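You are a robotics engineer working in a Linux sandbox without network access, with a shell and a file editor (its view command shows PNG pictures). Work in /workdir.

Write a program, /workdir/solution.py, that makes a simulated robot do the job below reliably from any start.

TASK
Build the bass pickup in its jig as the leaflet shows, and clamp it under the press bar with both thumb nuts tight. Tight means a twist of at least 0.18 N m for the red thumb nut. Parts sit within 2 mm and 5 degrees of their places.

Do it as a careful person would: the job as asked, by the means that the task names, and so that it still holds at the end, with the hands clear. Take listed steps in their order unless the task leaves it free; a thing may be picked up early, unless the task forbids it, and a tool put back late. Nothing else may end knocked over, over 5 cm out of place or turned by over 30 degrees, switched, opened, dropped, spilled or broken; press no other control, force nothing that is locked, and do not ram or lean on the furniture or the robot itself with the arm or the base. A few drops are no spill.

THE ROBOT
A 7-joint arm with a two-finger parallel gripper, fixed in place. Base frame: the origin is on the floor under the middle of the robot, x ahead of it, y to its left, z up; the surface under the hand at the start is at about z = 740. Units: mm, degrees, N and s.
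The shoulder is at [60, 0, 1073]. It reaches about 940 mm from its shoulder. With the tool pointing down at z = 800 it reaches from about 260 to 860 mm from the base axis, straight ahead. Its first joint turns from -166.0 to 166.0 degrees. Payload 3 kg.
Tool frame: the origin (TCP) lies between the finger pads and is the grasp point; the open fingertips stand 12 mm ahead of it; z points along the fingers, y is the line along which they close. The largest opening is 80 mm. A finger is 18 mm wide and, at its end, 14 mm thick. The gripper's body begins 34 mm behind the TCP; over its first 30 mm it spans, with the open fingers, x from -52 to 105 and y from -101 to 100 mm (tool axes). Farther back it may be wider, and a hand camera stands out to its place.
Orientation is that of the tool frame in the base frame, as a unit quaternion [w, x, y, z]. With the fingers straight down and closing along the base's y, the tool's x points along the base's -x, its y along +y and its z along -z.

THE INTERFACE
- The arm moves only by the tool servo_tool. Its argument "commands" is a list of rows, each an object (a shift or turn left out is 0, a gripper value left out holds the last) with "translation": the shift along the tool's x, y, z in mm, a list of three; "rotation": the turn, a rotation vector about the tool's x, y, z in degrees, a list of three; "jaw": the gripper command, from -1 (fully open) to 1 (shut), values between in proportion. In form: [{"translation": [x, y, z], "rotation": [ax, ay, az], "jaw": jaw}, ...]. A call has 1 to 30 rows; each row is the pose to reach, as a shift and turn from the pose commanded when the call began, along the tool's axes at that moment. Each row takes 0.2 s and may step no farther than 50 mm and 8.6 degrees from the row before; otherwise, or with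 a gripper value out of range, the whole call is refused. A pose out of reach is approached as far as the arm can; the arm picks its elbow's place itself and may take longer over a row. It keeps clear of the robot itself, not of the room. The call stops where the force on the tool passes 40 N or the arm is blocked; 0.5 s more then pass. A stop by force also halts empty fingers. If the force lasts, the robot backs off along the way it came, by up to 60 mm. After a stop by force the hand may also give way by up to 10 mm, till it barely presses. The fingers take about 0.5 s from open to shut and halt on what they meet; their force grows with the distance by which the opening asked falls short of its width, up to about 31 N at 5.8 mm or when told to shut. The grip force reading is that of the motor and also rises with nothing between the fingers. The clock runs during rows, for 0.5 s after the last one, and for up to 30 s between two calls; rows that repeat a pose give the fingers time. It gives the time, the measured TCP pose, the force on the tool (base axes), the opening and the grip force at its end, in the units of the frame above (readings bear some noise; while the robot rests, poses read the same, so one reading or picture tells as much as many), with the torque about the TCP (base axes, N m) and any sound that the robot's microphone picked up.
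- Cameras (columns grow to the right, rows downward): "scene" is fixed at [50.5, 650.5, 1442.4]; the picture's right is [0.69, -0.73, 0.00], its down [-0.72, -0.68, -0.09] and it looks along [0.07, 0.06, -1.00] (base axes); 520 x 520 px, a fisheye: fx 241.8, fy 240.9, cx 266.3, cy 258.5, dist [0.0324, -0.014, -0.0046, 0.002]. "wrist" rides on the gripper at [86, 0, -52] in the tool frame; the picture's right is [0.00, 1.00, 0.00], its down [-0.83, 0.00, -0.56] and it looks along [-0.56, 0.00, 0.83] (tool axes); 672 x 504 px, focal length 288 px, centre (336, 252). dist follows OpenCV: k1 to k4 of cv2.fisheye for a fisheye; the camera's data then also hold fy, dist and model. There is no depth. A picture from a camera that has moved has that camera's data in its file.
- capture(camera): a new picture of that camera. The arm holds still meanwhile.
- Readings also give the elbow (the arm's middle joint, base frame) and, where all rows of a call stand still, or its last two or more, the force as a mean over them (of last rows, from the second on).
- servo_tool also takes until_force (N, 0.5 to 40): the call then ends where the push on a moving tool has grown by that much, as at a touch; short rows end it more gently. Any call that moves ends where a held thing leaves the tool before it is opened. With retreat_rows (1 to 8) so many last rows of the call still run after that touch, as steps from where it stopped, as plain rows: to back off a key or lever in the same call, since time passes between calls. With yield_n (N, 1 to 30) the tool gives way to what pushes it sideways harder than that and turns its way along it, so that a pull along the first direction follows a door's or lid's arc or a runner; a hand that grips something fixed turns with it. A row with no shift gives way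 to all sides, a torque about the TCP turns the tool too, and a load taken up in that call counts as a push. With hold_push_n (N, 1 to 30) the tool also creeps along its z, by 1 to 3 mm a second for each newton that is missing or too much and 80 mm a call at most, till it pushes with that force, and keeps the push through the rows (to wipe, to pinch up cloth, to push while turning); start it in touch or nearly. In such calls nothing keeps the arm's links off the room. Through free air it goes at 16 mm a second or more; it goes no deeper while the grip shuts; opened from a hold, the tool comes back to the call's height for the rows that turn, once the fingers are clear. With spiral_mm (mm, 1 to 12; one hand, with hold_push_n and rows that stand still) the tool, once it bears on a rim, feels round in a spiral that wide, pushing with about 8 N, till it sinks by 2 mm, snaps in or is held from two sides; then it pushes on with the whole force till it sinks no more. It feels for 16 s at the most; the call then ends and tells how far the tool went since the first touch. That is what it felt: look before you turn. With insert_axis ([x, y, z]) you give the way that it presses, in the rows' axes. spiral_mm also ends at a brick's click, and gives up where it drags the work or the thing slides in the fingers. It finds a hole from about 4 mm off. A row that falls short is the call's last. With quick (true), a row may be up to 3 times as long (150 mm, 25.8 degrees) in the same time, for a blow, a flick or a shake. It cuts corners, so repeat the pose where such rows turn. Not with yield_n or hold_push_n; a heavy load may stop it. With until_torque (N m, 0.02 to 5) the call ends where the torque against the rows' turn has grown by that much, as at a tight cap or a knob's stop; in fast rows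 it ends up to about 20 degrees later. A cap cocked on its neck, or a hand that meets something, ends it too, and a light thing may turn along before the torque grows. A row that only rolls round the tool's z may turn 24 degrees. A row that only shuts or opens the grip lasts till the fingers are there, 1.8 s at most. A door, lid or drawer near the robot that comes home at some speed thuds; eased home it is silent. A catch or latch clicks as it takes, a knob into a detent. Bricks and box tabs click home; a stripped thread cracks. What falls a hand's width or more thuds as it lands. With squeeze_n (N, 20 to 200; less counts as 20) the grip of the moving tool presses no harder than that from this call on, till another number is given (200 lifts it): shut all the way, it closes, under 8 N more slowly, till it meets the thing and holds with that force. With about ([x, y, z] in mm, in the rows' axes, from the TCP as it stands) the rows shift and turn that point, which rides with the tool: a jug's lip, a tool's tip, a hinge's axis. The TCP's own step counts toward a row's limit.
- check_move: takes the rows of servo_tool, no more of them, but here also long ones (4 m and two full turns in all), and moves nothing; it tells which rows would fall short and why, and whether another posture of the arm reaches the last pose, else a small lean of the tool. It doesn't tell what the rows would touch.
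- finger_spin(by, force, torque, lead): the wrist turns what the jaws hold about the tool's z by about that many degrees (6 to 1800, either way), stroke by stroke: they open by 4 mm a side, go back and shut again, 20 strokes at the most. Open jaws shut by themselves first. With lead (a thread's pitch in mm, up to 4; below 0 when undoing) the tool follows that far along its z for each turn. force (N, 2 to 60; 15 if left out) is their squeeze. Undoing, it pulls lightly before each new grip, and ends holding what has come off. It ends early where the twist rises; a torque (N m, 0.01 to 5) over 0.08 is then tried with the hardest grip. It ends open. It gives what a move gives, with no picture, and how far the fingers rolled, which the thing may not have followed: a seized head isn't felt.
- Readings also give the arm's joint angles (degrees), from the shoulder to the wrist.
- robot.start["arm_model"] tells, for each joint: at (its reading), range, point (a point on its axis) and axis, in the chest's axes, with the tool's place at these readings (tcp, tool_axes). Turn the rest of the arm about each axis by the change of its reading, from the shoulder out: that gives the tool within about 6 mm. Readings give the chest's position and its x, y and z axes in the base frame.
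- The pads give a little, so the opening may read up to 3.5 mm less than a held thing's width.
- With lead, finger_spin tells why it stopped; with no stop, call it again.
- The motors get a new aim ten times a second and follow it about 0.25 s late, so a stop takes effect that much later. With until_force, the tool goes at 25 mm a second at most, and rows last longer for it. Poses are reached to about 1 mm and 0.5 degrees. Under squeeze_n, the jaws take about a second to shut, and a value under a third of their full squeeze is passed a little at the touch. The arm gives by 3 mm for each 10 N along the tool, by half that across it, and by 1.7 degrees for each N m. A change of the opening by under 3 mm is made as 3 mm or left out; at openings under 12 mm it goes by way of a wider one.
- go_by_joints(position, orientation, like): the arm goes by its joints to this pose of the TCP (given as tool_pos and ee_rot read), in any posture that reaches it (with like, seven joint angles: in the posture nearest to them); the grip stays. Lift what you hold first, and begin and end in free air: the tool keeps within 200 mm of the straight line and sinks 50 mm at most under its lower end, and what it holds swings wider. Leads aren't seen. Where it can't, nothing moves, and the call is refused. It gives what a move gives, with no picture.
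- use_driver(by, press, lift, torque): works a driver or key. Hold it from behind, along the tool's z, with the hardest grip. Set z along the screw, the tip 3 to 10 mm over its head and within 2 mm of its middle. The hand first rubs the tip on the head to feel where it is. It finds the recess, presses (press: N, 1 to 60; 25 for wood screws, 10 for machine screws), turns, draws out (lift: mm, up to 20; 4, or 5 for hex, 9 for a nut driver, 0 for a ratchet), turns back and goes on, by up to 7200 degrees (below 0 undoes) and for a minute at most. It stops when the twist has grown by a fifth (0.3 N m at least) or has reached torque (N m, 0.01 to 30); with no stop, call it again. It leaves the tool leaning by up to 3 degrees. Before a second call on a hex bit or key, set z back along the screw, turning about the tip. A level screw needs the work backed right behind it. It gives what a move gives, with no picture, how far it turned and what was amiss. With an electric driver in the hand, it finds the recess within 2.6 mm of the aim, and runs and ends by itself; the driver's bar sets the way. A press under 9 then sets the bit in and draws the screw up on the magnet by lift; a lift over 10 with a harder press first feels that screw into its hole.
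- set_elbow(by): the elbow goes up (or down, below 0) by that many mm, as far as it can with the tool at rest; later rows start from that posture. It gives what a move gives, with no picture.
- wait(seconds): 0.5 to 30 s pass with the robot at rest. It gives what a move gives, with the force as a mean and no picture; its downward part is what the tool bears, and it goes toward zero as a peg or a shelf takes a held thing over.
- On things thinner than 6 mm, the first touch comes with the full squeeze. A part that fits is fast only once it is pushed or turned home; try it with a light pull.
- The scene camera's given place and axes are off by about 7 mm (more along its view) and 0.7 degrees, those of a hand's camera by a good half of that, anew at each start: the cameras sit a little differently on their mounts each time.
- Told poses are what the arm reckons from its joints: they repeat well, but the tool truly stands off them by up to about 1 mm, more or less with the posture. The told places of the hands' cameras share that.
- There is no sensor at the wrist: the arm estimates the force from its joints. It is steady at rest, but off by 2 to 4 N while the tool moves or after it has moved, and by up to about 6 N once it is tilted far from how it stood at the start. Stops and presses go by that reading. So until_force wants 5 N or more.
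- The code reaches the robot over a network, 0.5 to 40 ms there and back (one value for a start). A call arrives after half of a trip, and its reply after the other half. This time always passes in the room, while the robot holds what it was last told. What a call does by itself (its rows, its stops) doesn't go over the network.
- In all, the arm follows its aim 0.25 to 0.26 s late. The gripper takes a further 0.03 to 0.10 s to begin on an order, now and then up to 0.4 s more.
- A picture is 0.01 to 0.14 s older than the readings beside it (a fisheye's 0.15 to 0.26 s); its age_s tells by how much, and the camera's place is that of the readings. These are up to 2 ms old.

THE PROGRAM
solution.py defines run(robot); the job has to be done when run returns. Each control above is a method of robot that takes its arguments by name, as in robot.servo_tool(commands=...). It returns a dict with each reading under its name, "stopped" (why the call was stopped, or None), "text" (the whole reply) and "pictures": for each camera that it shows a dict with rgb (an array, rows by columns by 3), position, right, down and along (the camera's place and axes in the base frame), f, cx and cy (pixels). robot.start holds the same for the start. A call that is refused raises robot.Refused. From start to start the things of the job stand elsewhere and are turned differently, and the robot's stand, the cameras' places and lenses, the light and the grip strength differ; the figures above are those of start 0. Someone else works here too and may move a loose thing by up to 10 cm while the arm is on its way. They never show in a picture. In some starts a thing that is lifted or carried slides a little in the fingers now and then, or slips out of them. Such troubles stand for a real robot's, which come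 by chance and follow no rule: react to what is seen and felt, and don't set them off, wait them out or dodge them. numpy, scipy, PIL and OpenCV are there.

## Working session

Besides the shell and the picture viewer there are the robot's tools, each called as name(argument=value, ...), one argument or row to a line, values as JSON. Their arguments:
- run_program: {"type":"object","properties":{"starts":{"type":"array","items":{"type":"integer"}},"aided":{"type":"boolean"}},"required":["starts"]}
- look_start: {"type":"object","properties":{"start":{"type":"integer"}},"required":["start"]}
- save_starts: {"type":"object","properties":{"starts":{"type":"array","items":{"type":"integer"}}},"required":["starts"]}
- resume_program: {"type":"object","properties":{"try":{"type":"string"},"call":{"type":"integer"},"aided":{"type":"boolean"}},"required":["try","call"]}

Start 0 reads:
time_s: 0.0
tool_pos: [437.9, -193.3, 1056.2]
ee_rot: [0.0, 0.0, 1.0, 0.0]
contact_force: [0.0, 0.0, 0.0]
wrist_torque: [0.0, 0.0, 0.0]
grip_width: 80.0
gripper_force: 0.1
joint angles: [5.1, -23.6, -30.5, 142.2, -13.6, 59.2, -16.1]
elbow: [3.0, -46.7, 1390.8]
chest position: [0.0, -0.0, 1073.1]
chest axes: [[1.0, 0.0, 0.0], [0.0, 1.0, 0.0], [0.0, 0.0, 1.0]]
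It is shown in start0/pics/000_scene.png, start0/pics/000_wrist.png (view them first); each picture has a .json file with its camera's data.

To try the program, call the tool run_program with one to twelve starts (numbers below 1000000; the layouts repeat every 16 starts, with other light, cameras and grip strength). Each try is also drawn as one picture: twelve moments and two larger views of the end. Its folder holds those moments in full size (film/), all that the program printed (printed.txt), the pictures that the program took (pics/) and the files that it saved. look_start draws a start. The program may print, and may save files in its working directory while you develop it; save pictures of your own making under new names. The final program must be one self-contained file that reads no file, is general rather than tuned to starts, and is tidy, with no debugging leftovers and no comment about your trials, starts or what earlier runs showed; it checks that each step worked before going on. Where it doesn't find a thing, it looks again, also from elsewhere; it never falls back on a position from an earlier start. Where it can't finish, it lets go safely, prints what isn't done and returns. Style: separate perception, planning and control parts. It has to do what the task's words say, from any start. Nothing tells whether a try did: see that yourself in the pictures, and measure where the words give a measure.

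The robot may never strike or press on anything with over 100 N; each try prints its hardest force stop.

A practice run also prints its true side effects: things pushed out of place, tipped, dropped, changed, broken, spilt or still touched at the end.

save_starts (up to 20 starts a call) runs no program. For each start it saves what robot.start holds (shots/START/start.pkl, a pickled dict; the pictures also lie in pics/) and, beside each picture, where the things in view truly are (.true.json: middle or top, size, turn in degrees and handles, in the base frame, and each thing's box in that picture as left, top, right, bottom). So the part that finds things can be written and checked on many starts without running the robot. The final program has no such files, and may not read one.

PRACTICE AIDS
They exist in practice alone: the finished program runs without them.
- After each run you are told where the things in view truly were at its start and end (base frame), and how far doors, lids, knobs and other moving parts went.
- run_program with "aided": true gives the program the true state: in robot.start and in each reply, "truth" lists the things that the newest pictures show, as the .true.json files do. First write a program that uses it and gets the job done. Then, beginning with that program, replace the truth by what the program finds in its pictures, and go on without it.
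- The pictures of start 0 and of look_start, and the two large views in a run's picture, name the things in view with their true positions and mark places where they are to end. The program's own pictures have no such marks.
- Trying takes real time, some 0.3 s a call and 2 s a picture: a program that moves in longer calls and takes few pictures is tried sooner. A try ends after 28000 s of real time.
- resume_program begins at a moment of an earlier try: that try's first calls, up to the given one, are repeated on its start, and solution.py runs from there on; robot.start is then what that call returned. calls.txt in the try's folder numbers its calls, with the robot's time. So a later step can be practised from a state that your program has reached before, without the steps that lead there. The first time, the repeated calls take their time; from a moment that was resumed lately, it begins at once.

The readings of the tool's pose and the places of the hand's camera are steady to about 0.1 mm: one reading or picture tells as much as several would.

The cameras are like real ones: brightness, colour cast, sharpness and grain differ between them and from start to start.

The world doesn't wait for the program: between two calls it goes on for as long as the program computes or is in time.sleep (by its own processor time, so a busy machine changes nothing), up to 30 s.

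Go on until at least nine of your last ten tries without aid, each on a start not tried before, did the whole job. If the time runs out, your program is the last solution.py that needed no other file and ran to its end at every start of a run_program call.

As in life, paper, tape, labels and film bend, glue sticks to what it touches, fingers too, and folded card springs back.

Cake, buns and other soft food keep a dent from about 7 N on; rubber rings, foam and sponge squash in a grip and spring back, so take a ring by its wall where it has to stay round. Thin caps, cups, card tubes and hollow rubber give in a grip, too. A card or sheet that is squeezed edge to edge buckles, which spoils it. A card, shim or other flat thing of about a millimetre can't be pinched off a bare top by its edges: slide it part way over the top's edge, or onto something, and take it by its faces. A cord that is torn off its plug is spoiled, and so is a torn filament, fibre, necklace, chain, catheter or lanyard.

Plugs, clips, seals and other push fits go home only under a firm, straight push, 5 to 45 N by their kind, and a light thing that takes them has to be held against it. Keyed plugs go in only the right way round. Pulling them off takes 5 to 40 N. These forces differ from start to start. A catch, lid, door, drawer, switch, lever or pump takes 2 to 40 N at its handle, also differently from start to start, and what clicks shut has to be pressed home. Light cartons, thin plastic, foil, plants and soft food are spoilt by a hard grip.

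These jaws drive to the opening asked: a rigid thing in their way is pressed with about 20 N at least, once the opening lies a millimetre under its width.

```bash
cd /workdir; ls -laR . | head -50; cat start0/pics/*.json; nproc; free -g; python3 -c "import cv2, scipy, numpy; print(cv2.__version__, scipy.__version__, numpy.__version__)"
```

```text
.:
total 16
drwxr-xr-x  4 agent agent 4096 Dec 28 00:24 .
drwxr-xr-x 22 root  root  4096 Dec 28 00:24 ..
drwxr-xr-x  2 agent agent 4096 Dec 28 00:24 pics
drwxr-xr-x  3 agent agent 4096 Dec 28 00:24 start0

./pics:
total 8
drwxr-xr-x 2 agent agent 4096 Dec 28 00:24 .
drwxr-xr-x 4 agent agent 4096 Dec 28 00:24 ..

./start0:
total 12
drwxr-xr-x 3 agent agent 4096 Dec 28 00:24 .
drwxr-xr-x 4 agent agent 4096 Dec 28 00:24 ..
drwxr-xr-x 2 agent agent 4096 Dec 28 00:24 pics

./start0/pics:
total 740
drwxr-xr-x 2 agent agent   4096 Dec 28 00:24 .
drwxr-xr-x 3 agent agent   4096 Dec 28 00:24 ..
-rw-r--r-- 1 agent agent    270 Jan  1  1970 000_scene.json
-rw-r--r-- 1 agent agent 322423 Jan  1  1970 000_scene.png
-rw-r--r-- 1 agent agent    194 Jan  1  1970 000_wrist.json
-rw-r--r-- 1 agent agent 416829 Jan  1  1970 000_wrist.png
{"position": [50.5, 650.5, 1442.4], "right": [0.6878, -0.7259, 0.0], "down": [-0.7229, -0.6849, -0.0908], "along": [0.0659, 0.0624, -0.9959], "f": 241.8, "cx": 266.3, "cy": 258.5, "fy": 240.9, "dist": [0.0324, -0.014, -0.0046, 0.002], "model": "fisheye", "age_s": 0.218}{"position": [352.2, -193.0, 1109.4], "right": [-0.0006, 1.0, 0.0004], "down": [0.8275, 0.0003, 0.5616], "along": [0.5616, 0.0006, -0.8275], "f": 287.5, "cx": 336.0, "cy": 252.0, "age_s": 0.016}2
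               total        used        free      shared  buff/cache   available
Mem:               3           0           3           0           0           3
Swap:              0           0           0
4.12.0 1.16.1 2.3.5
```

View /workdir/start0/pics/000_scene.png

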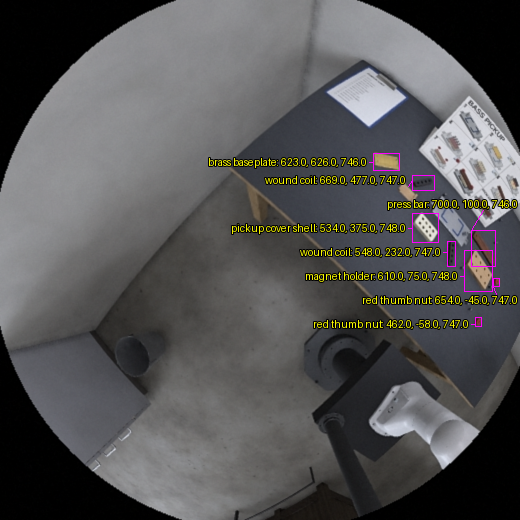

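View /workdir/start0/pics/000_wrist.png

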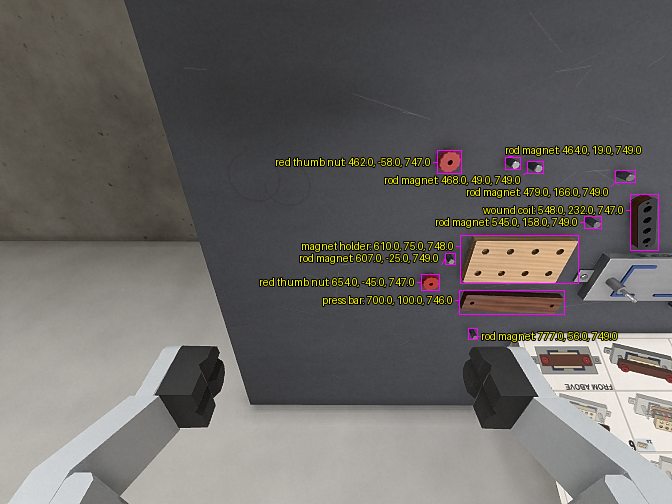

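save_starts(
  starts=[0,1,2,3,4,5,6,7,8,9,10,11,12,13,14,15],
)

```text
shots/0: start.pkl, pics/000_scene.true.json, pics/000_wrist.true.json
shots/1: start.pkl, pics/000_scene.true.json, pics/000_wrist.true.json
shots/2: start.pkl, pics/000_scene.true.json, pics/000_wrist.true.json
shots/3: start.pkl, pics/000_scene.true.json, pics/000_wrist.true.json
shots/4: start.pkl, pics/000_scene.true.json, pics/000_wrist.true.json
shots/5: start.pkl, pics/000_scene.true.json, pics/000_wrist.true.json
shots/6: start.pkl, pics/000_scene.true.json, pics/000_wrist.true.json
shots/7: start.pkl, pics/000_scene.true.json, pics/000_wrist.true.json
shots/8: start.pkl, pics/000_scene.true.json, pics/000_wrist.true.json
shots/9: start.pkl, pics/000_scene.true.json, pics/000_wrist.true.json
shots/10: start.pkl, pics/000_scene.true.json, pics/000_wrist.true.json
shots/11: start.pkl, pics/000_scene.true.json, pics/000_wrist.true.json
shots/12: start.pkl, pics/000_scene.true.json, pics/000_wrist.true.json
shots/13: start.pkl, pics/000_scene.true.json, pics/000_wrist.true.json
shots/14: start.pkl, pics/000_scene.true.json, pics/000_wrist.true.json
shots/15: start.pkl, pics/000_scene.true.json, pics/000_wrist.true.json
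```

```bash
cd /workdir; ls -R shots/0; cat shots/0/pics/000_scene.true.json; echo; cat shots/0/pics/000_wrist.true.json; python3 -c "
import pickle
d=pickle.load(open('shots/0/start.pkl','rb'))
for k,v in d.items():
    if k=='pictures':
        for c,p in v.items(): print(c,{a:(b if a!='rgb' else b.shape) for a,b in p.items()})
    else: print(k,v)
"
```

```text
shots/0:
pics
start.pkl

shots/0/pics:
000_scene.json
000_scene.png
000_scene.true.json
000_wrist.json
000_wrist.png
000_wrist.true.json
{"time_s": 0.0, "things": [{"name": "brass baseplate", "centre": [623.0, 626.0, 746.0], "size": [94.0, 51.0, 12.0], "yaw": 129.0, "tilt": 0, "foot_top_z": [740.0, 752.0], "box": [373, 153, 399, 170]}, {"name": "wound coil", "centre": [548.0, 232.0, 747.0], "size": [87.0, 22.0, 14.0], "yaw": 30.0, "tilt": 0, "foot_top_z": [740.0, 754.0], "box": [447, 241, 455, 266]}, {"name": "wound coil", "centre": [669.0, 477.0, 747.0], "size": [87.0, 22.0, 14.0], "yaw": -31.0, "tilt": 0, "foot_top_z": [740.0, 754.0], "box": [412, 175, 434, 190]}, {"name": "rod magnet", "centre": [777.0, 56.0, 749.0], "size": [10.0, 10.0, 19.0], "yaw": 62.0, "tilt": 0, "foot_top_z": [740.0, 759.0]}, {"name": "rod magnet", "centre": [468.0, 49.0, 749.0], "size": [10.0, 10.0, 19.0], "yaw": 139.0, "tilt": 0, "foot_top_z": [740.0, 759.0]}, {"name": "rod magnet", "centre": [545.0, 158.0, 749.0], "size": [10.0, 10.0, 19.0], "yaw": -25.0, "tilt": 0, "foot_top_z": [740.0, 759.0]}, {"name": "rod magnet", "centre": [479.0, 166.0, 749.0], "size": [10.0, 10.0, 19.0], "yaw": 120.0, "tilt": 0, "foot_top_z": [740.0, 759.0]}, {"name": "rod magnet", "centre": [464.0, 19.0, 749.0], "size": [10.0, 10.0, 19.0], "yaw": 17.0, "tilt": 0, "foot_top_z": [740.0, 759.0]}, {"name": "rod magnet", "centre": [607.0, -25.0, 749.0], "size":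 [10.0, 10.0, 19.0], "yaw": -66.0, "tilt": 0, "foot_top_z": [740.0, 759.0]}, {"name": "pickup cover shell", "centre": [534.0, 375.0, 748.0], "size": [92.0, 49.0, 16.0], "yaw": -92.0, "tilt": 0, "foot_top_z": [740.0, 756.0], "box": [412, 213, 438, 242]}, {"name": "press bar", "centre": [700.0, 100.0, 746.0], "size": [164.0, 36.0, 12.0], "yaw": -93.0, "tilt": 0, "foot_top_z": [740.0, 752.0], "box": [471, 230, 495, 266]}, {"name": "red thumb nut", "centre": [654.0, -45.0, 747.0], "size": [26.0, 26.0, 15.0], "yaw": -86.0, "tilt": 0, "foot_top_z": [740.0, 755.0], "box": [493, 278, 499, 286]}, {"name": "red thumb nut", "centre": [462.0, -58.0, 747.0], "size": [26.0, 26.0, 15.0], "yaw": -138.0, "tilt": 0, "foot_top_z": [740.0, 755.0], "box": [475, 317, 481, 326]}, {"name": "magnet holder", "centre": [610.0, 75.0, 748.0], "size": [144.0, 76.0, 17.0], "yaw": -90.0, "tilt": 0, "foot_top_z": [740.0, 757.0], "box": [464, 250, 492, 291]}]}
{"time_s": 0.0, "things": [{"name": "brass baseplate", "centre": [623.0, 626.0, 746.0], "size": [94.0, 51.0, 12.0], "yaw": 129.0, "tilt": 0, "foot_top_z": [740.0, 752.0]}, {"name": "wound coil", "centre": [548.0, 232.0, 747.0], "size": [87.0, 22.0, 14.0], "yaw": 30.0, "tilt": 0, "foot_top_z": [740.0, 754.0], "box": [630, 194, 658, 250]}, {"name": "wound coil", "centre": [669.0, 477.0, 747.0], "size": [87.0, 22.0, 14.0], "yaw": -31.0, "tilt": 0, "foot_top_z": [740.0, 754.0]}, {"name": "rod magnet", "centre": [777.0, 56.0, 749.0], "size": [10.0, 10.0, 19.0], "yaw": 62.0, "tilt": 0, "foot_top_z": [740.0, 759.0], "box": [468, 328, 477, 339]}, {"name": "rod magnet", "centre": [468.0, 49.0, 749.0], "size": [10.0, 10.0, 19.0], "yaw": 139.0, "tilt": 0, "foot_top_z": [740.0, 759.0], "box": [527, 161, 543, 173]}, {"name": "rod magnet", "centre": [545.0, 158.0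, 749.0], "size": [10.0, 10.0, 19.0], "yaw": -25.0, "tilt": 0, "foot_top_z": [740.0, 759.0], "box": [584, 216, 601, 228]}, {"name": "rod magnet", "centre": [479.0, 166.0, 749.0], "size": [10.0, 10.0, 19.0], "yaw": 120.0, "tilt": 0, "foot_top_z": [740.0, 759.0], "box": [615, 170, 635, 182]}, {"name": "rod magnet", "centre": [464.0, 19.0, 749.0], "size": [10.0, 10.0, 19.0], "yaw": 17.0, "tilt": 0, "foot_top_z": [740.0, 759.0], "box": [505, 157, 520, 169]}, {"name": "rod magnet", "centre": [607.0, -25.0, 749.0], "size": [10.0, 10.0, 19.0], "yaw": -66.0, "tilt": 0, "foot_top_z": [740.0, 759.0], "box": [445, 253, 455, 264]}, {"name": "pickup cover shell", "centre": [534.0, 375.0, 748.0], "size": [92.0, 49.0, 16.0], "yaw": -92.0, "tilt": 0, "foot_top_z": [740.0, 756.0]}, {"name": "press bar", "centre": [700.0, 100.0, 746.0], "size": [164.0, 36.0, 12.0], "yaw": -93.0, "tilt": 0, "foot_top_z": [740.0, 752.0], "box": [459, 290, 564, 314]}, {"name": "red thumb nut", "centre": [654.0, -45.0, 747.0], "size": [26.0, 26.0, 15.0], "yaw": -86.0, "tilt": 0, "foot_top_z": [740.0, 755.0], "box": [421, 274, 439, 290]}, {"name": "red thumb nut", "centre": [462.0, -58.0, 747.0], "size": [26.0, 26.0, 15.0], "yaw": -138.0, "tilt": 0, "foot_top_z": [740.0, 755.0], "box": [437, 150, 461, 173]}, {"name": "magnet holder", "centre": [610.0, 75.0, 748.0], "size": [144.0, 76.0, 17.0], "yaw": -90.0, "tilt": 0, "foot_top_z": [740.0, 757.0], "box": [460, 235, 578, 283]}]}stopped None
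text time_s: 0.0
tool_pos: [437.9, -193.3, 1056.2]
ee_rot: [0.0, 0.0, 1.0, 0.0]
contact_force: [0.0, 0.0, 0.0]
wrist_torque: [0.0, 0.0, 0.0]
grip_width: 80.0
gripper_force: 0.1
joint angles: [5.1, -23.6, -30.5, 142.2, -13.6, 59.2, -16.1]
elbow: [3.0, -46.7, 1390.8]
chest position: [0.0, -0.0, 1073.1]
chest axes: [[1.0, 0.0, 0.0], [0.0, 1.0, 0.0], [0.0, 0.0, 1.0]]
time_s 0.0
tool_pos [437.9, -193.3, 1056.2]
ee_rot [0.0, 0.0, 1.0, 0.0]
contact_force [0.0, 0.0, 0.0]
wrist_torque [0.0, 0.0, 0.0]
grip_width 80.0
gripper_force 0.1
joint angles [5.1, -23.6, -30.5, 142.2, -13.6, 59.2, -16.1]
elbow [3.0, -46.7, 1390.8]
chest position [0.0, -0.0, 1073.1]
chest axes [[1.0, 0.0, 0.0], [0.0, 1.0, 0.0], [0.0, 0.0, 1.0]]
scene {'position': array([  50.5,  650.5, 1442.4]), 'right': array([ 0.6878, -0.7259,  0.    ]), 'down': array([-0.7229, -0.6849, -0.0908]), 'along': array([ 0.0659,  0.0624, -0.9959]), 'f': 241.8, 'cx': 266.3, 'cy': 258.5, 'fy': 240.9, 'dist': array([ 0.0324, -0.014 , -0.0046,  0.002 ]), 'model': 'fisheye', 'age_s': 0.218, 'rgb': (520, 520, 3)}
wrist {'position': array([ 352.2, -193. , 1109.4]), 'right': array([-6.e-04,  1.e+00,  4.e-04]), 'down': array([8.275e-01, 3.000e-04, 5.616e-01]), 'along': array([ 5.616e-01,  6.000e-04, -8.275e-01]), 'f': 287.5, 'cx': 336.0, 'cy': 252.0, 'age_s': 0.016, 'rgb': (504, 672, 3)}
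arm_model {'at': [5.08, -23.59, -30.45, 142.15, -13.62, 59.24, -16.12], 'range': [[-164.0, 164.0], [-99.0, 99.0], [-164.0, 164.0], [6.0, 174.0], [-164.0, 164.0], [-33.0, 179.0], [-209.0, 119.0]], 'point': [[60.0, 0.0, 0.0], [60.0, 0.0, 0.0], [-66.0, -11.2, 289.6], [2.6, -47.1, 318.1], [353.5, -168.9, 190.3], [353.5, -168.9, 190.3], [438.0, -193.3, 83.3]], 'axis': [[0.0, 0.0, 1.0], [-0.0886, 0.9961, 0.0], [-0.3987, -0.0355, 0.9164], [0.3862, 0.8998, 0.2028], [0.8252, -0.2388, -0.5119], [0.2783, 0.9605, 0.0005], [-0.0004, 0.0007, -1.0]], 'slides': [False, False, False, False, False, False, False], 'tcp': [438.0, -193.2, -16.7], 'tool_axes': [[-1.0, 0.0006, 0.0004], [0.0006, 1.0, 0.0007], [-0.0004, 0.0007, -1.0]]}
```

```bash
cd /workdir; mkdir -p view; python3 -c "
import pickle, json, numpy as np
from PIL import Image
for s in range(16):
    d=pickle.load(open(f'shots/{s}/start.pkl','rb'))
    print('====',s,d['tool_pos'],d['ee_rot'],d['joint angles'],d['chest position'], d['pictures']['scene']['position'], d['pictures']['wrist']['f'], d['pictures']['wrist']['rgb'].shape,d['pictures']['scene']['rgb'].shape)
    t=json.load(open(f'shots/{s}/pics/000_scene.true.json'))
    for th in t['things']:
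        print('   ',th['name'],th['centre'],th['size'],th['yaw'],th['tilt'],th['foot_top_z'], {k:v for k,v in th.items() if k not in ('name','centre','size','yaw','tilt','foot_top_z','box')} or '')
for g in range(4):
    ims=[]
    for s in range(4*g,4*g+4):
        d=pickle.load(open(f'shots/{s}/start.pkl','rb'))
        a=d['pictures']['scene']['rgb'];b=d['pictures']['wrist']['rgb']
        c=np.zeros((520,520+672,3),np.uint8);c[:a.shape[0],:a.shape[1]]=a;c[:504,520:]=b
        ims.append(c)
    Image.fromarray(np.vstack([np.hstack(ims[:2]),np.hstack(ims[2:])])).save(f'view/g{g}.png')
"
```

```text
==== 0 [437.9, -193.3, 1056.2] [0.0, 0.0, 1.0, 0.0] [5.1, -23.6, -30.5, 142.2, -13.6, 59.2, -16.1] [0.0, -0.0, 1073.1] [  50.5  650.5 1442.4] 287.5 (504, 672, 3) (520, 520, 3)
    brass baseplate [623.0, 626.0, 746.0] [94.0, 51.0, 12.0] 129.0 0 [740.0, 752.0] 
    wound coil [548.0, 232.0, 747.0] [87.0, 22.0, 14.0] 30.0 0 [740.0, 754.0] 
    wound coil [669.0, 477.0, 747.0] [87.0, 22.0, 14.0] -31.0 0 [740.0, 754.0] 
    rod magnet [777.0, 56.0, 749.0] [10.0, 10.0, 19.0] 62.0 0 [740.0, 759.0] 
    rod magnet [468.0, 49.0, 749.0] [10.0, 10.0, 19.0] 139.0 0 [740.0, 759.0] 
    rod magnet [545.0, 158.0, 749.0] [10.0, 10.0, 19.0] -25.0 0 [740.0, 759.0] 
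    rod magnet [479.0, 166.0, 749.0] [10.0, 10.0, 19.0] 120.0 0 [740.0, 759.0] 
    rod magnet [464.0, 19.0, 749.0] [10.0, 10.0, 19.0] 17.0 0 [740.0, 759.0] 
    rod magnet [607.0, -25.0, 749.0] [10.0, 10.0, 19.0] -66.0 0 [740.0, 759.0] 
    pickup cover shell [534.0, 375.0, 748.0] [92.0, 49.0, 16.0] -92.0 0 [740.0, 756.0] 
    press bar [700.0, 100.0, 746.0] [164.0, 36.0, 12.0] -93.0 0 [740.0, 752.0] 
    red thumb nut [654.0, -45.0, 747.0] [26.0, 26.0, 15.0] -86.0 0 [740.0, 755.0] 
    red thumb nut [462.0, -58.0, 747.0] [26.0, 26.0, 15.0] -138.0 0 [740.0, 755.0] 
    magnet holder [610.0, 75.0, 748.0] [144.0, 76.0, 17.0] -90.0 0 [740.0, 757.0] 
==== 1 [397.9, 101.5, 1102.2] [0.0, 0.0, 1.0, 0.0] [15.7, -36.7, 0.9, 148.6, 0.6, 68.1, 16.2] [0.0, 0.0, 1072.9] [ 400.9  642.  1288.8] 287.5 (504, 672, 3) (520, 520, 3)
    brass baseplate [714.0, 432.0, 746.0] [94.0, 51.0, 12.0] 144.0 0 [740.0, 752.0] 
    wound coil [458.0, 174.0, 747.0] [87.0, 22.0, 14.0] -67.0 0 [740.0, 754.0] 
    wound coil [720.0, 230.0, 747.0] [87.0, 22.0, 14.0] 94.0 0 [740.0, 754.0] 
    rod magnet [435.0, 77.0, 749.0] [10.0, 10.0, 19.0] -83.0 0 [740.0, 759.0] 
    rod magnet [633.0, -180.0, 749.0] [10.0, 10.0, 19.0] -119.0 0 [740.0, 759.0] 
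    rod magnet [580.0, 315.0, 749.0] [10.0, 10.0, 19.0] -26.0 0 [740.0, 759.0] 
    rod magnet [586.0, -137.0, 749.0] [10.0, 10.0, 19.0] -7.0 0 [740.0, 759.0] 
    rod magnet [696.0, -257.0, 749.0] [10.0, 10.0, 19.0] 19.0 0 [740.0, 759.0] 
    rod magnet [697.0, -87.0, 749.0] [10.0, 10.0, 19.0] 35.0 0 [740.0, 759.0] 
    rod magnet [743.0, -68.0, 749.0] [10.0, 10.0, 19.0] 117.0 0 [740.0, 759.0] 
    rod magnet [436.0, -197.0, 749.0] [10.0, 10.0, 19.0] -33.0 0 [740.0, 759.0] 
    pickup cover shell [572.0, 530.0, 748.0] [92.0, 49.0, 16.0] -131.0 0 [740.0, 756.0] 
    press bar [852.0, -151.0, 746.0] [164.0, 36.0, 12.0] -160.0 0 [740.0, 752.0] 
    red thumb nut [494.0, -9.0, 747.0] [26.0, 26.0, 15.0] -170.0 0 [740.0, 755.0] 
    red thumb nut [554.0, 188.0, 747.0] [26.0, 26.0, 15.0] -84.0 0 [740.0, 755.0] 
    magnet holder [610.0, -25.0, 748.0] [144.0, 76.0, 17.0] -90.0 0 [740.0, 757.0] 
==== 2 [347.7, 338.1, 1049.9] [-0.001, 0.0, 1.0, 0.0] [54.0, -16.4, -4.3, 139.8, -1.4, 56.7, 50.7] [-0.1, 0.1, 1072.9] [  53.1 -496.1 1284.1] 287.5 (504, 672, 3) (520, 520, 3)
    brass baseplate [583.0, 414.0, 753.0] [94.0, 51.0, 12.0] 154.0 9 [740.0, 767.0] 
    wound coil [734.0, 192.0, 747.0] [87.0, 22.0, 14.0] -63.0 0 [740.0, 754.0] 
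    wound coil [531.0, 161.0, 747.0] [87.0, 22.0, 14.0] 131.0 0 [740.0, 754.0] 
    rod magnet [441.0, -26.0, 749.0] [10.0, 10.0, 19.0] -19.0 0 [740.0, 759.0] 
    rod magnet [682.0, 64.0, 749.0] [10.0, 10.0, 19.0] -28.0 0 [740.0, 759.0] 
    rod magnet [530.0, 259.0, 749.0] [10.0, 10.0, 19.0] -159.0 0 [740.0, 759.0] 
    rod magnet [578.0, 280.0, 749.0] [10.0, 10.0, 19.0] 143.0 0 [740.0, 759.0] 
    rod magnet [383.0, 17.0, 749.0] [10.0, 10.0, 19.0] -82.0 0 [740.0, 759.0] 
    rod magnet [601.0, 85.0, 749.0] [10.0, 10.0, 19.0] 20.0 0 [740.0, 759.0] 
    rod magnet [493.0, -69.0, 749.0] [10.0, 10.0, 19.0] 33.0 0 [740.0, 759.0] 
    pickup cover shell [710.0, 498.0, 748.0] [92.0, 49.0, 16.0] 109.0 0 [740.0, 756.0] 
    press bar [891.0, -81.0, 746.0] [164.0, 36.0, 12.0] -163.0 0 [740.0, 752.0] 
    red thumb nut [619.0, -221.0, 747.0] [26.0, 26.0, 15.0] -34.0 0 [740.0, 755.0] 
    red thumb nut [704.0, -103.0, 747.0] [26.0, 26.0, 15.0] 26.0 0 [740.0, 755.0] 
    plate rest [626.0, 415.0, 745.0] [68.0, 40.0, 11.0] -103.0 0 [740.0, 751.0] 
==== 3 [442.8, 82.4, 1008.0] [0.0, 0.0, 1.0, 0.0] [11.0, -22.5, 1.2, 152.2, 0.6, 50.3, 11.7] [-0.1, 0.1, 1073.0] [  54.6 -644.3 1286.9] 287.5 (504, 672, 3) (520, 520, 3)
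    brass baseplate [457.0, 257.0, 746.0] [94.0, 51.0, 12.0] -97.0 0 [740.0, 752.0] 
    wound coil [712.0, 493.0, 747.0] [87.0, 22.0, 14.0] -90.0 0 [740.0, 754.0] 
    rod magnet [905.0, 88.0, 749.0] [10.0, 10.0, 19.0] -153.0 0 [740.0, 759.0] 
    rod magnet [751.0, 394.0, 749.0] [10.0, 10.0, 19.0] 77.0 0 [740.0, 759.0] 
    rod magnet [724.0, 292.0, 749.0] [10.0, 10.0, 19.0] 79.0 0 [740.0, 759.0] 
    rod magnet [492.0, 175.0, 749.0] [10.0, 10.0, 19.0] -50.0 0 [740.0, 759.0] 
    rod magnet [599.0, 189.0, 749.0] [10.0, 10.0, 19.0] -31.0 0 [740.0, 759.0] 
    rod magnet [788.0, 42.0, 749.0] [10.0, 10.0, 19.0] -4.0 0 [740.0, 759.0] 
    rod magnet [773.0, 281.0, 749.0] [10.0, 10.0, 19.0] 111.0 0 [740.0, 759.0] 
    rod magnet [592.0, 417.0, 749.0] [10.0, 10.0, 19.0] 165.0 0 [740.0, 759.0] 
    pickup cover shell [567.0, 636.0, 748.0] [92.0, 49.0, 16.0] 155.0 0 [740.0, 756.0] 
    press bar [718.0, 65.0, 746.0] [164.0, 36.0, 12.0] -104.0 0 [740.0, 752.0] 
    red thumb nut [648.0, -89.0, 747.0] [26.0, 26.0, 15.0] 119.0 0 [740.0, 755.0] 
    red thumb nut [475.0, 77.0, 747.0] [26.0, 26.0, 15.0] 46.0 0 [740.0, 755.0] 
    magnet holder [610.0, 75.0, 748.0] [144.0, 76.0, 17.0] -90.0 0 [740.0, 757.0] 
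==== 4 [334.0, 351.6, 1085.5] [0.0, 0.0, 1.0, 0.0] [53.0, -18.2, -0.8, 136.0, -0.3, 62.2, 52.4] [-0.0, 0.1, 1073.1] [ 403.9  643.6 1287.2] 287.5 (504, 672, 3) (520, 520, 3)
    brass baseplate [498.0, 496.0, 746.0] [94.0, 51.0, 12.0] -141.0 0 [740.0, 752.0] 
    wound coil [753.0, 505.0, 747.0] [87.0, 22.0, 14.0] -37.0 0 [740.0, 754.0] 
    wound coil [548.0, 358.0, 747.0] [87.0, 22.0, 14.0] 39.0 0 [740.0, 754.0] 
    rod magnet [616.0, 273.0, 749.0] [10.0, 10.0, 19.0] -154.0 0 [740.0, 759.0] 
    rod magnet [785.0, 293.0, 749.0] [10.0, 10.0, 19.0] 82.0 0 [740.0, 759.0] 
    rod magnet [608.0, -11.0, 749.0] [10.0, 10.0, 19.0] -98.0 0 [740.0, 759.0] 
    rod magnet [614.0, 220.0, 749.0] [10.0, 10.0, 19.0] -113.0 0 [740.0, 759.0] 
    rod magnet [729.0, 218.0, 749.0] [10.0, 10.0, 19.0] 114.0 0 [740.0, 759.0] 
    rod magnet [542.0, 261.0, 749.0] [10.0, 10.0, 19.0] -29.0 0 [740.0, 759.0] 
    rod magnet [574.0, 162.0, 749.0] [10.0, 10.0, 19.0] -127.0 0 [740.0, 759.0] 
    rod magnet [804.0, 371.0, 749.0] [10.0, 10.0, 19.0] 171.0 0 [740.0, 759.0] 
    pickup cover shell [546.0, 683.0, 748.0] [92.0, 49.0, 16.0] 172.0 0 [740.0, 756.0] 
    press bar [780.0, 149.0, 746.0] [164.0, 36.0, 12.0] -87.0 0 [740.0, 752.0] 
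    red thumb nut [510.0, 71.0, 747.0] [26.0, 26.0, 15.0] -108.0 0 [740.0, 755.0] 
==== 5 [427.2, 29.3, 1106.1] [0.0, 0.001, 1.0, 0.0] [3.3, -33.6, 1.1, 145.9, 0.7, 67.8, 4.0] [-0.0, 0.1, 1073.2] [ 403.7 -492.8 1289.4] 287.5 (504, 672, 3) (520, 520, 3)
    brass baseplate [437.0, 684.0, 746.0] [94.0, 51.0, 12.0] -18.0 0 [740.0, 752.0] 
    wound coil [437.0, 379.0, 747.0] [87.0, 22.0, 14.0] -41.0 0 [740.0, 754.0] 
    wound coil [333.0, 480.0, 747.0] [87.0, 22.0, 14.0] -16.0 0 [740.0, 754.0] 
    rod magnet [540.0, 572.0, 749.0] [10.0, 10.0, 19.0] -74.0 0 [740.0, 759.0] 
    rod magnet [686.0, 488.0, 749.0] [10.0, 10.0, 19.0] -16.0 0 [740.0, 759.0] 
    rod magnet [717.0, 522.0, 749.0] [10.0, 10.0, 19.0] 19.0 0 [740.0, 759.0] 
    rod magnet [521.0, 426.0, 749.0] [10.0, 10.0, 19.0] -37.0 0 [740.0, 759.0] 
    rod magnet [589.0, 580.0, 749.0] [10.0, 10.0, 19.0] -3.0 0 [740.0, 759.0] 
    rod magnet [819.0, 78.0, 749.0] [10.0, 10.0, 19.0] -24.0 0 [740.0, 759.0] 
    rod magnet [736.0, 406.0, 749.0] [10.0, 10.0, 19.0] 18.0 0 [740.0, 759.0] 
    rod magnet [731.0, 132.0, 749.0] [10.0, 10.0, 19.0] -127.0 0 [740.0, 759.0] 
    pickup cover shell [233.0, 692.0, 748.0] [92.0, 49.0, 16.0] -162.0 0 [740.0, 756.0] 
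    press bar [493.0, 210.0, 746.0] [164.0, 36.0, 12.0] 145.0 0 [740.0, 752.0] 
    red thumb nut [867.0, 216.0, 747.0] [26.0, 26.0, 15.0] -125.0 0 [740.0, 755.0] 
    red thumb nut [788.0, 316.0, 747.0] [26.0, 26.0, 15.0] -32.0 0 [740.0, 755.0] 
==== 6 [519.3, -105.1, 1058.3] [0.0, 0.0, 1.0, 0.0] [9.2, -13.0, -21.2, 134.2, -5.5, 58.2, -8.6] [0.0, -0.0, 1073.1] [ 401.6  642.3 1288.2] 287.5 (504, 672, 3) (520, 520, 3)
    brass baseplate [509.0, 302.0, 746.0] [94.0, 51.0, 12.0] -169.0 0 [740.0, 752.0] 
    wound coil [553.0, 393.0, 747.0] [87.0, 22.0, 14.0] 143.0 0 [740.0, 754.0] 
    wound coil [798.0, 405.0, 747.0] [87.0, 22.0, 14.0] 68.0 0 [740.0, 754.0] 
    rod magnet [660.0, -9.0, 749.0] [10.0, 10.0, 19.0] 86.0 0 [740.0, 759.0] 
    rod magnet [730.0, -86.0, 749.0] [10.0, 10.0, 19.0] 82.0 0 [740.0, 759.0] 
    rod magnet [787.0, 200.0, 749.0] [10.0, 10.0, 19.0] -29.0 0 [740.0, 759.0] 
    rod magnet [797.0, 106.0, 749.0] [10.0, 10.0, 19.0] -124.0 0 [740.0, 759.0] 
    rod magnet [614.0, 288.0, 749.0] [10.0, 10.0, 19.0] -129.0 0 [740.0, 759.0] 
    rod magnet [793.0, 274.0, 749.0] [10.0, 10.0, 19.0] 168.0 0 [740.0, 759.0] 
    rod magnet [794.0, 331.0, 749.0] [10.0, 10.0, 19.0] 164.0 0 [740.0, 759.0] 
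    rod magnet [598.0, 85.0, 749.0] [10.0, 10.0, 19.0] 124.0 0 [740.0, 759.0] 
    press bar [530.0, 115.0, 746.0] [164.0, 36.0, 12.0] -62.0 0 [740.0, 752.0] 
    red thumb nut [753.0, -34.0, 747.0] [26.0, 26.0, 15.0] -11.0 0 [740.0, 755.0] 
    red thumb nut [788.0, 50.0, 747.0] [26.0, 26.0, 15.0] 69.0 0 [740.0, 755.0] 
    magnet holder [660.0, 125.0, 748.0] [144.0, 76.0, 17.0] -90.0 0 [740.0, 757.0] 
==== 7 [396.6, 279.2, 1010.4] [0.0, 0.001, 1.0, 0.0] [39.0, -14.4, 0.6, 144.2, 0.3, 50.2, 39.6] [-0.1, 0.0, 1073.1] [ 395.3 -497.3 1444.5] 287.5 (504, 672, 3) (520, 520, 3)
    brass baseplate [71.0, 747.0, 746.0] [94.0, 51.0, 12.0] 139.0 0 [740.0, 752.0] 
    wound coil [547.0, 649.0, 747.0] [87.0, 22.0, 14.0] 94.0 0 [740.0, 754.0] 
    wound coil [351.0, 507.0, 747.0] [87.0, 22.0, 14.0] 88.0 0 [740.0, 754.0] 
    rod magnet [629.0, 592.0, 749.0] [10.0, 10.0, 19.0] -20.0 0 [740.0, 759.0] 
    rod magnet [491.0, 389.0, 749.0] [10.0, 10.0, 19.0] 176.0 0 [740.0, 759.0] 
    rod magnet [651.0, 328.0, 749.0] [10.0, 10.0, 19.0] -164.0 0 [740.0, 759.0] 
    rod magnet [619.0, 632.0, 749.0] [10.0, 10.0, 19.0] 24.0 0 [740.0, 759.0] 
    rod magnet [429.0, 429.0, 749.0] [10.0, 10.0, 19.0] -168.0 0 [740.0, 759.0] 
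    rod magnet [467.0, 404.0, 749.0] [10.0, 10.0, 19.0] 64.0 0 [740.0, 759.0] 
    rod magnet [650.0, 271.0, 749.0] [10.0, 10.0, 19.0] 158.0 0 [740.0, 759.0] 
    pickup cover shell [199.0, 657.0, 748.0] [92.0, 49.0, 16.0] 122.0 0 [740.0, 756.0] 
    press bar [718.0, 490.0, 746.0] [164.0, 36.0, 12.0] -50.0 0 [740.0, 752.0] 
    red thumb nut [541.0, 296.0, 747.0] [26.0, 26.0, 15.0] -13.0 0 [740.0, 755.0] 
    red thumb nut [748.0, 333.0, 747.0] [26.0, 26.0, 15.0] 89.0 0 [740.0, 755.0] 
    magnet holder [590.0, 414.0, 748.0] [144.0, 76.0, 17.0] -45.0 0 [740.0, 757.0] 
==== 8 [461.0, -209.9, 1000.9] [-0.001, -0.001, 1.0, 0.001] [28.8, -19.0, -55.7, 141.3, -20.1, 51.6, -12.6] [0.1, -0.2, 1072.8] [  49.2 -643.1 1286.2] 287.5 (504, 672, 3) (520, 520, 3)
    brass baseplate [492.0, 286.0, 746.0] [94.0, 51.0, 12.0] 14.0 0 [740.0, 752.0] 
    wound coil [744.0, 399.0, 747.0] [87.0, 22.0, 14.0] 98.0 0 [740.0, 754.0] 
    wound coil [512.0, 464.0, 747.0] [87.0, 22.0, 14.0] 152.0 0 [740.0, 754.0] 
    rod magnet [526.0, 135.0, 749.0] [10.0, 10.0, 19.0] 28.0 0 [740.0, 759.0] 
    rod magnet [723.0, 251.0, 749.0] [10.0, 10.0, 19.0] 98.0 0 [740.0, 759.0] 
    rod magnet [517.0, -49.0, 749.0] [10.0, 10.0, 19.0] 178.0 0 [740.0, 759.0] 
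    rod magnet [678.0, -34.0, 749.0] [10.0, 10.0, 19.0] 158.0 0 [740.0, 759.0] 
    rod magnet [603.0, -16.0, 749.0] [10.0, 10.0, 19.0] -65.0 0 [740.0, 759.0] 
    rod magnet [511.0, 19.0, 749.0] [10.0, 10.0, 19.0] 110.0 0 [740.0, 759.0] 
    rod magnet [725.0, 189.0, 749.0] [10.0, 10.0, 19.0] 41.0 0 [740.0, 759.0] 
    pickup cover shell [466.0, 564.0, 748.0] [92.0, 49.0, 16.0] 31.0 0 [740.0, 756.0] 
    press bar [790.0, -79.0, 746.0] [164.0, 36.0, 12.0] 87.0 0 [740.0, 752.0] 
    red thumb nut [584.0, 235.0, 747.0] [26.0, 26.0, 15.0] 124.0 0 [740.0, 755.0] 
    red thumb nut [475.0, 113.0, 747.0] [26.0, 26.0, 15.0] -9.0 0 [740.0, 755.0] 
    magnet holder [610.0, 125.0, 748.0] [144.0, 76.0, 17.0] -90.0 0 [740.0, 757.0] 
==== 9 [422.7, -86.6, 1104.4] [0.0, 0.0, 1.0, 0.0] [-12.5, -32.7, -0.9, 145.4, -0.5, 67.3, -13.0] [-0.1, 0.0, 1073.1] [ 404.5  643.5 1288.7] 287.5 (504, 672, 3) (520, 520, 3)
    brass baseplate [598.0, 457.0, 753.0] [94.0, 51.0, 12.0] -125.0 8 [740.0, 767.0] 
    wound coil [750.0, 540.0, 747.0] [87.0, 22.0, 14.0] 88.0 0 [740.0, 754.0] 
    wound coil [452.0, 469.0, 747.0] [87.0, 22.0, 14.0] -24.0 0 [740.0, 754.0] 
    rod magnet [579.0, -39.0, 749.0] [10.0, 10.0, 19.0] -50.0 0 [740.0, 759.0] 
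    rod magnet [469.0, 61.0, 749.0] [10.0, 10.0, 19.0] 159.0 0 [740.0, 759.0] 
    rod magnet [717.0, 209.0, 749.0] [10.0, 10.0, 19.0] 142.0 0 [740.0, 759.0] 
    rod magnet [514.0, 10.0, 749.0] [10.0, 10.0, 19.0] 155.0 0 [740.0, 759.0] 
    rod magnet [510.0, 168.0, 749.0] [10.0, 10.0, 19.0] -159.0 0 [740.0, 759.0] 
    rod magnet [742.0, 360.0, 749.0] [10.0, 10.0, 19.0] 81.0 0 [740.0, 759.0] 
    rod magnet [734.0, 63.0, 749.0] [10.0, 10.0, 19.0] 131.0 0 [740.0, 759.0] 
    rod magnet [550.0, 292.0, 749.0] [10.0, 10.0, 19.0] -175.0 0 [740.0, 759.0] 
    pickup cover shell [639.0, 633.0, 748.0] [92.0, 49.0, 16.0] -49.0 0 [740.0, 756.0] 
    press bar [789.0, -5.0, 746.0] [164.0, 36.0, 12.0] 167.0 0 [740.0, 752.0] 
    red thumb nut [518.0, 236.0, 747.0] [26.0, 26.0, 15.0] -84.0 0 [740.0, 755.0] 
    red thumb nut [709.0, -91.0, 747.0] [26.0, 26.0, 15.0] -141.0 0 [740.0, 755.0] 
    magnet holder [610.0, 75.0, 748.0] [144.0, 76.0, 17.0] -90.0 0 [740.0, 757.0] 
==== 10 [538.5, 1.8, 1011.4] [0.0, 0.0, 1.0, 0.0] [-0.3, -7.5, 0.5, 136.7, 0.1, 50.8, 0.2] [0.1, 0.0, 1073.1] [  57.7 -498.  1288.7] 287.5 (504, 672, 3) (520, 520, 3)
    brass baseplate [714.0, 426.0, 746.0] [94.0, 51.0, 12.0] -30.0 0 [740.0, 752.0] 
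    wound coil [697.0, 304.0, 747.0] [87.0, 22.0, 14.0] -173.0 0 [740.0, 754.0] 
    wound coil [732.0, 234.0, 747.0] [87.0, 22.0, 14.0] -38.0 0 [740.0, 754.0] 
    rod magnet [741.0, -103.0, 749.0] [10.0, 10.0, 19.0] 27.0 0 [740.0, 759.0] 
    rod magnet [633.0, -243.0, 749.0] [10.0, 10.0, 19.0] 23.0 0 [740.0, 759.0] 
    rod magnet [559.0, 138.0, 749.0] [10.0, 10.0, 19.0] -42.0 0 [740.0, 759.0] 
    rod magnet [674.0, -44.0, 749.0] [10.0, 10.0, 19.0] 55.0 0 [740.0, 759.0] 
    rod magnet [830.0, -164.0, 749.0] [10.0, 10.0, 19.0] 77.0 0 [740.0, 759.0] 
    rod magnet [472.0, 178.0, 749.0] [10.0, 10.0, 19.0] -48.0 0 [740.0, 759.0] 
    rod magnet [544.0, 24.0, 749.0] [10.0, 10.0, 19.0] 139.0 0 [740.0, 759.0] 
    rod magnet [406.0, -103.0, 749.0] [10.0, 10.0, 19.0] 67.0 0 [740.0, 759.0] 
    pickup cover shell [569.0, 434.0, 748.0] [92.0, 49.0, 16.0] -143.0 0 [740.0, 756.0] 
    press bar [810.0, -241.0, 746.0] [164.0, 36.0, 12.0] -9.0 0 [740.0, 752.0] 
    red thumb nut [446.0, -282.0, 747.0] [26.0, 26.0, 15.0] 177.0 0 [740.0, 755.0] 
    red thumb nut [750.0, 10.0, 747.0] [26.0, 26.0, 15.0] -13.0 0 [740.0, 755.0] 
    magnet holder [610.0, -125.0, 748.0] [144.0, 76.0, 17.0] -90.0 0 [740.0, 757.0] 
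==== 11 [482.0, 55.6, 1056.0] [0.0, 0.0, 1.0, 0.0] [6.5, -20.1, 1.0, 142.4, 0.4, 57.8, 7.2] [-0.0, 0.0, 1073.0] [ 407.1  497.6 1447.2] 287.5 (504, 672, 3) (520, 520, 3)
    brass baseplate [763.0, 479.0, 746.0] [94.0, 51.0, 12.0] -60.0 0 [740.0, 752.0] 
    wound coil [733.0, 246.0, 747.0] [87.0, 22.0, 14.0] -36.0 0 [740.0, 754.0] 
    wound coil [615.0, 504.0, 747.0] [87.0, 22.0, 14.0] 87.0 0 [740.0, 754.0] 
    rod magnet [814.0, -208.0, 749.0] [10.0, 10.0, 19.0] 163.0 0 [740.0, 759.0] 
    rod magnet [680.0, -186.0, 749.0] [10.0, 10.0, 19.0] -65.0 0 [740.0, 759.0] 
    rod magnet [541.0, -16.0, 749.0] [10.0, 10.0, 19.0] 38.0 0 [740.0, 759.0] 
    rod magnet [615.0, -125.0, 749.0] [10.0, 10.0, 19.0] 64.0 0 [740.0, 759.0] 
    rod magnet [747.0, 0.0, 749.0] [10.0, 10.0, 19.0] -67.0 0 [740.0, 759.0] 
    rod magnet [697.0, 109.0, 749.0] [10.0, 10.0, 19.0] 111.0 0 [740.0, 759.0] 
    rod magnet [466.0, -102.0, 749.0] [10.0, 10.0, 19.0] 98.0 0 [740.0, 759.0] 
    rod magnet [733.0, 124.0, 749.0] [10.0, 10.0, 19.0] 37.0 0 [740.0, 759.0] 
    pickup cover shell [525.0, 229.0, 748.0] [92.0, 49.0, 16.0] 124.0 0 [740.0, 756.0] 
    press bar [701.0, 5.0, 746.0] [164.0, 36.0, 12.0] -92.0 0 [740.0, 752.0] 
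    red thumb nut [442.0, 174.0, 747.0] [26.0, 26.0, 15.0] 8.0 0 [740.0, 755.0] 
    red thumb nut [426.0, -24.0, 747.0] [26.0, 26.0, 15.0] 143.0 0 [740.0, 755.0] 
    magnet holder [610.0, -25.0, 748.0] [144.0, 76.0, 17.0] -90.0 0 [740.0, 757.0] 
==== 12 [296.4, 469.8, 1013.0] [0.0, 0.001, 1.0, 0.0] [63.2, 0.2, 0.1, 127.4, 0.0, 52.4, 63.4] [-0.0, 0.0, 1073.0] [ 396. -497. 1444.] 287.5 (504, 672, 3) (520, 520, 3)
    brass baseplate [570.0, 385.0, 754.0] [94.0, 51.0, 12.0] -180.0 15 [740.0, 768.0] 
    wound coil [550.0, 217.0, 747.0] [87.0, 22.0, 14.0] -75.0 0 [740.0, 754.0] 
    wound coil [747.0, 521.0, 747.0] [87.0, 22.0, 14.0] 47.0 0 [740.0, 754.0] 
    rod magnet [563.0, 285.0, 749.0] [10.0, 10.0, 19.0] -78.0 0 [740.0, 759.0] 
    rod magnet [689.0, 78.0, 749.0] [10.0, 10.0, 19.0] -162.0 0 [740.0, 759.0] 
    rod magnet [698.0, -172.0, 749.0] [10.0, 10.0, 19.0] -172.0 0 [740.0, 759.0] 
    rod magnet [733.0, 294.0, 749.0] [10.0, 10.0, 19.0] 33.0 0 [740.0, 759.0] 
    rod magnet [673.0, -116.0, 749.0] [10.0, 10.0, 19.0] -20.0 0 [740.0, 759.0] 
    rod magnet [765.0, 273.0, 749.0] [10.0, 10.0, 19.0] 32.0 0 [740.0, 759.0] 
    pickup cover shell [502.0, 592.0, 748.0] [92.0, 49.0, 16.0] 41.0 0 [740.0, 756.0] 
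    press bar [747.0, 91.0, 746.0] [164.0, 36.0, 12.0] -93.0 0 [740.0, 752.0] 
    red thumb nut [530.0, 136.0, 747.0] [26.0, 26.0, 15.0] -40.0 0 [740.0, 755.0] 
    red thumb nut [455.0, 142.0, 747.0] [26.0, 26.0, 15.0] 117.0 0 [740.0, 755.0] 
    plate rest [597.0, 431.0, 745.0] [68.0, 40.0, 11.0] -96.0 0 [740.0, 751.0] 
==== 13 [243.5, 417.7, 1028.7] [0.001, 0.0, 1.0, 0.001] [65.4, -12.7, 0.8, 139.5, 0.2, 53.1, 66.1] [-0.1, -0.0, 1073.0] [ 401.5 -497.  1283. ] 287.5 (504, 672, 3) (520, 520, 3)
    brass baseplate [411.0, 568.0, 746.0] [94.0, 51.0, 12.0] 79.0 0 [740.0, 752.0] 
    wound coil [718.0, 408.0, 747.0] [87.0, 22.0, 14.0] -89.0 0 [740.0, 754.0] 
    wound coil [514.0, 429.0, 747.0] [87.0, 22.0, 14.0] 172.0 0 [740.0, 754.0] 
    rod magnet [442.0, 148.0, 749.0] [10.0, 10.0, 19.0] -145.0 0 [740.0, 759.0] 
    rod magnet [539.0, 296.0, 749.0] [10.0, 10.0, 19.0] -176.0 0 [740.0, 759.0] 
    rod magnet [445.0, 212.0, 749.0] [10.0, 10.0, 19.0] -53.0 0 [740.0, 759.0] 
    rod magnet [499.0, 114.0, 749.0] [10.0, 10.0, 19.0] -109.0 0 [740.0, 759.0] 
    rod magnet [754.0, 176.0, 749.0] [10.0, 10.0, 19.0] 121.0 0 [740.0, 759.0] 
    rod magnet [515.0, 164.0, 749.0] [10.0, 10.0, 19.0] 169.0 0 [740.0, 759.0] 
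    rod magnet [643.0, -42.0, 749.0] [10.0, 10.0, 19.0] 3.0 0 [740.0, 759.0] 
    pickup cover shell [677.0, 556.0, 748.0] [92.0, 49.0, 16.0] -157.0 0 [740.0, 756.0] 
    press bar [700.0, 179.0, 746.0] [164.0, 36.0, 12.0] -83.0 0 [740.0, 752.0] 
    red thumb nut [708.0, 312.0, 747.0] [26.0, 26.0, 15.0] -179.0 0 [740.0, 755.0] 
    red thumb nut [676.0, 35.0, 747.0] [26.0, 26.0, 15.0] -58.0 0 [740.0, 755.0] 
==== 14 [427.3, 258.3, 1018.0] [-0.001, -0.001, 1.0, -0.001] [35.0, -13.0, 0.1, 141.4, 0.0, 51.7, 35.1] [-0.0, -0.0, 1073.1] [ 227.1  650.  1446.4] 287.5 (504, 672, 3) (520, 520, 3)
    brass baseplate [266.0, 463.0, 752.0] [94.0, 51.0, 12.0] -117.0 7 [740.0, 763.0] 
    wound coil [393.0, 680.0, 747.0] [87.0, 22.0, 14.0] -38.0 0 [740.0, 754.0] 
    wound coil [410.0, 447.0, 747.0] [87.0, 22.0, 14.0] 27.0 0 [740.0, 754.0] 
    rod magnet [499.0, 647.0, 749.0] [10.0, 10.0, 19.0] 105.0 0 [740.0, 759.0] 
    rod magnet [421.0, 531.0, 749.0] [10.0, 10.0, 19.0] 173.0 0 [740.0, 759.0] 
    rod magnet [724.0, 373.0, 749.0] [10.0, 10.0, 19.0] -51.0 0 [740.0, 759.0] 
    rod magnet [729.0, 266.0, 749.0] [10.0, 10.0, 19.0] -24.0 0 [740.0, 759.0] 
    rod magnet [759.0, 422.0, 749.0] [10.0, 10.0, 19.0] 173.0 0 [740.0, 759.0] 
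    rod magnet [561.0, 622.0, 749.0] [10.0, 10.0, 19.0] -168.0 0 [740.0, 759.0] 
    rod magnet [797.0, 313.0, 749.0] [10.0, 10.0, 19.0] 131.0 0 [740.0, 759.0] 
    rod magnet [444.0, 415.0, 749.0] [10.0, 10.0, 19.0] 78.0 0 [740.0, 759.0] 
    pickup cover shell [277.0, 771.0, 748.0] [92.0, 49.0, 16.0] 114.0 0 [740.0, 756.0] 
    press bar [577.0, 271.0, 746.0] [164.0, 36.0, 12.0] -27.0 0 [740.0, 752.0] 
    red thumb nut [520.0, 399.0, 747.0] [26.0, 26.0, 15.0] -38.0 0 [740.0, 755.0] 
    red thumb nut [856.0, 389.0, 747.0] [26.0, 26.0, 15.0] -5.0 0 [740.0, 755.0] 
    magnet holder [661.0, 343.0, 748.0] [144.0, 76.0, 17.0] -45.0 0 [740.0, 757.0] 
==== 15 [503.8, 80.6, 1010.6] [0.0, 0.0, 1.0, 0.0] [10.0, -12.0, 0.3, 141.7, 0.0, 50.3, 10.2] [-0.1, -0.1, 1072.9] [  56.6 -649.4 1445.7] 287.5 (504, 672, 3) (520, 520, 3)
    brass baseplate [500.0, 82.0, 746.0] [94.0, 51.0, 12.0] -37.0 0 [740.0, 752.0] 
    wound coil [491.0, 240.0, 747.0] [87.0, 22.0, 14.0] 93.0 0 [740.0, 754.0] 
    wound coil [678.0, 427.0, 747.0] [87.0, 22.0, 14.0] -67.0 0 [740.0, 754.0] 
    rod magnet [715.0, 277.0, 749.0] [10.0, 10.0, 19.0] -130.0 0 [740.0, 759.0] 
    rod magnet [722.0, -194.0, 749.0] [10.0, 10.0, 19.0] -17.0 0 [740.0, 759.0] 
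    rod magnet [637.0, -143.0, 749.0] [10.0, 10.0, 19.0] -160.0 0 [740.0, 759.0] 
    rod magnet [552.0, -230.0, 749.0] [10.0, 10.0, 19.0] 125.0 0 [740.0, 759.0] 
    rod magnet [588.0, 310.0, 749.0] [10.0, 10.0, 19.0] -134.0 0 [740.0, 759.0] 
    rod magnet [733.0, -114.0, 749.0] [10.0, 10.0, 19.0] 21.0 0 [740.0, 759.0] 
    rod magnet [797.0, 255.0, 749.0] [10.0, 10.0, 19.0] -14.0 0 [740.0, 759.0] 
    rod magnet [708.0, 33.0, 749.0] [10.0, 10.0, 19.0] -129.0 0 [740.0, 759.0] 
    pickup cover shell [470.0, 484.0, 748.0] [92.0, 49.0, 16.0] -147.0 0 [740.0, 756.0] 
    press bar [832.0, -116.0, 746.0] [164.0, 36.0, 12.0] -93.0 0 [740.0, 752.0] 
    red thumb nut [708.0, 87.0, 747.0] [26.0, 26.0, 15.0] 46.0 0 [740.0, 755.0] 
    red thumb nut [756.0, -74.0, 747.0] [26.0, 26.0, 15.0] 41.0 0 [740.0, 755.0] 
    magnet holder [610.0, -25.0, 748.0] [144.0, 76.0, 17.0] -90.0 0 [740.0, 757.0] 
```

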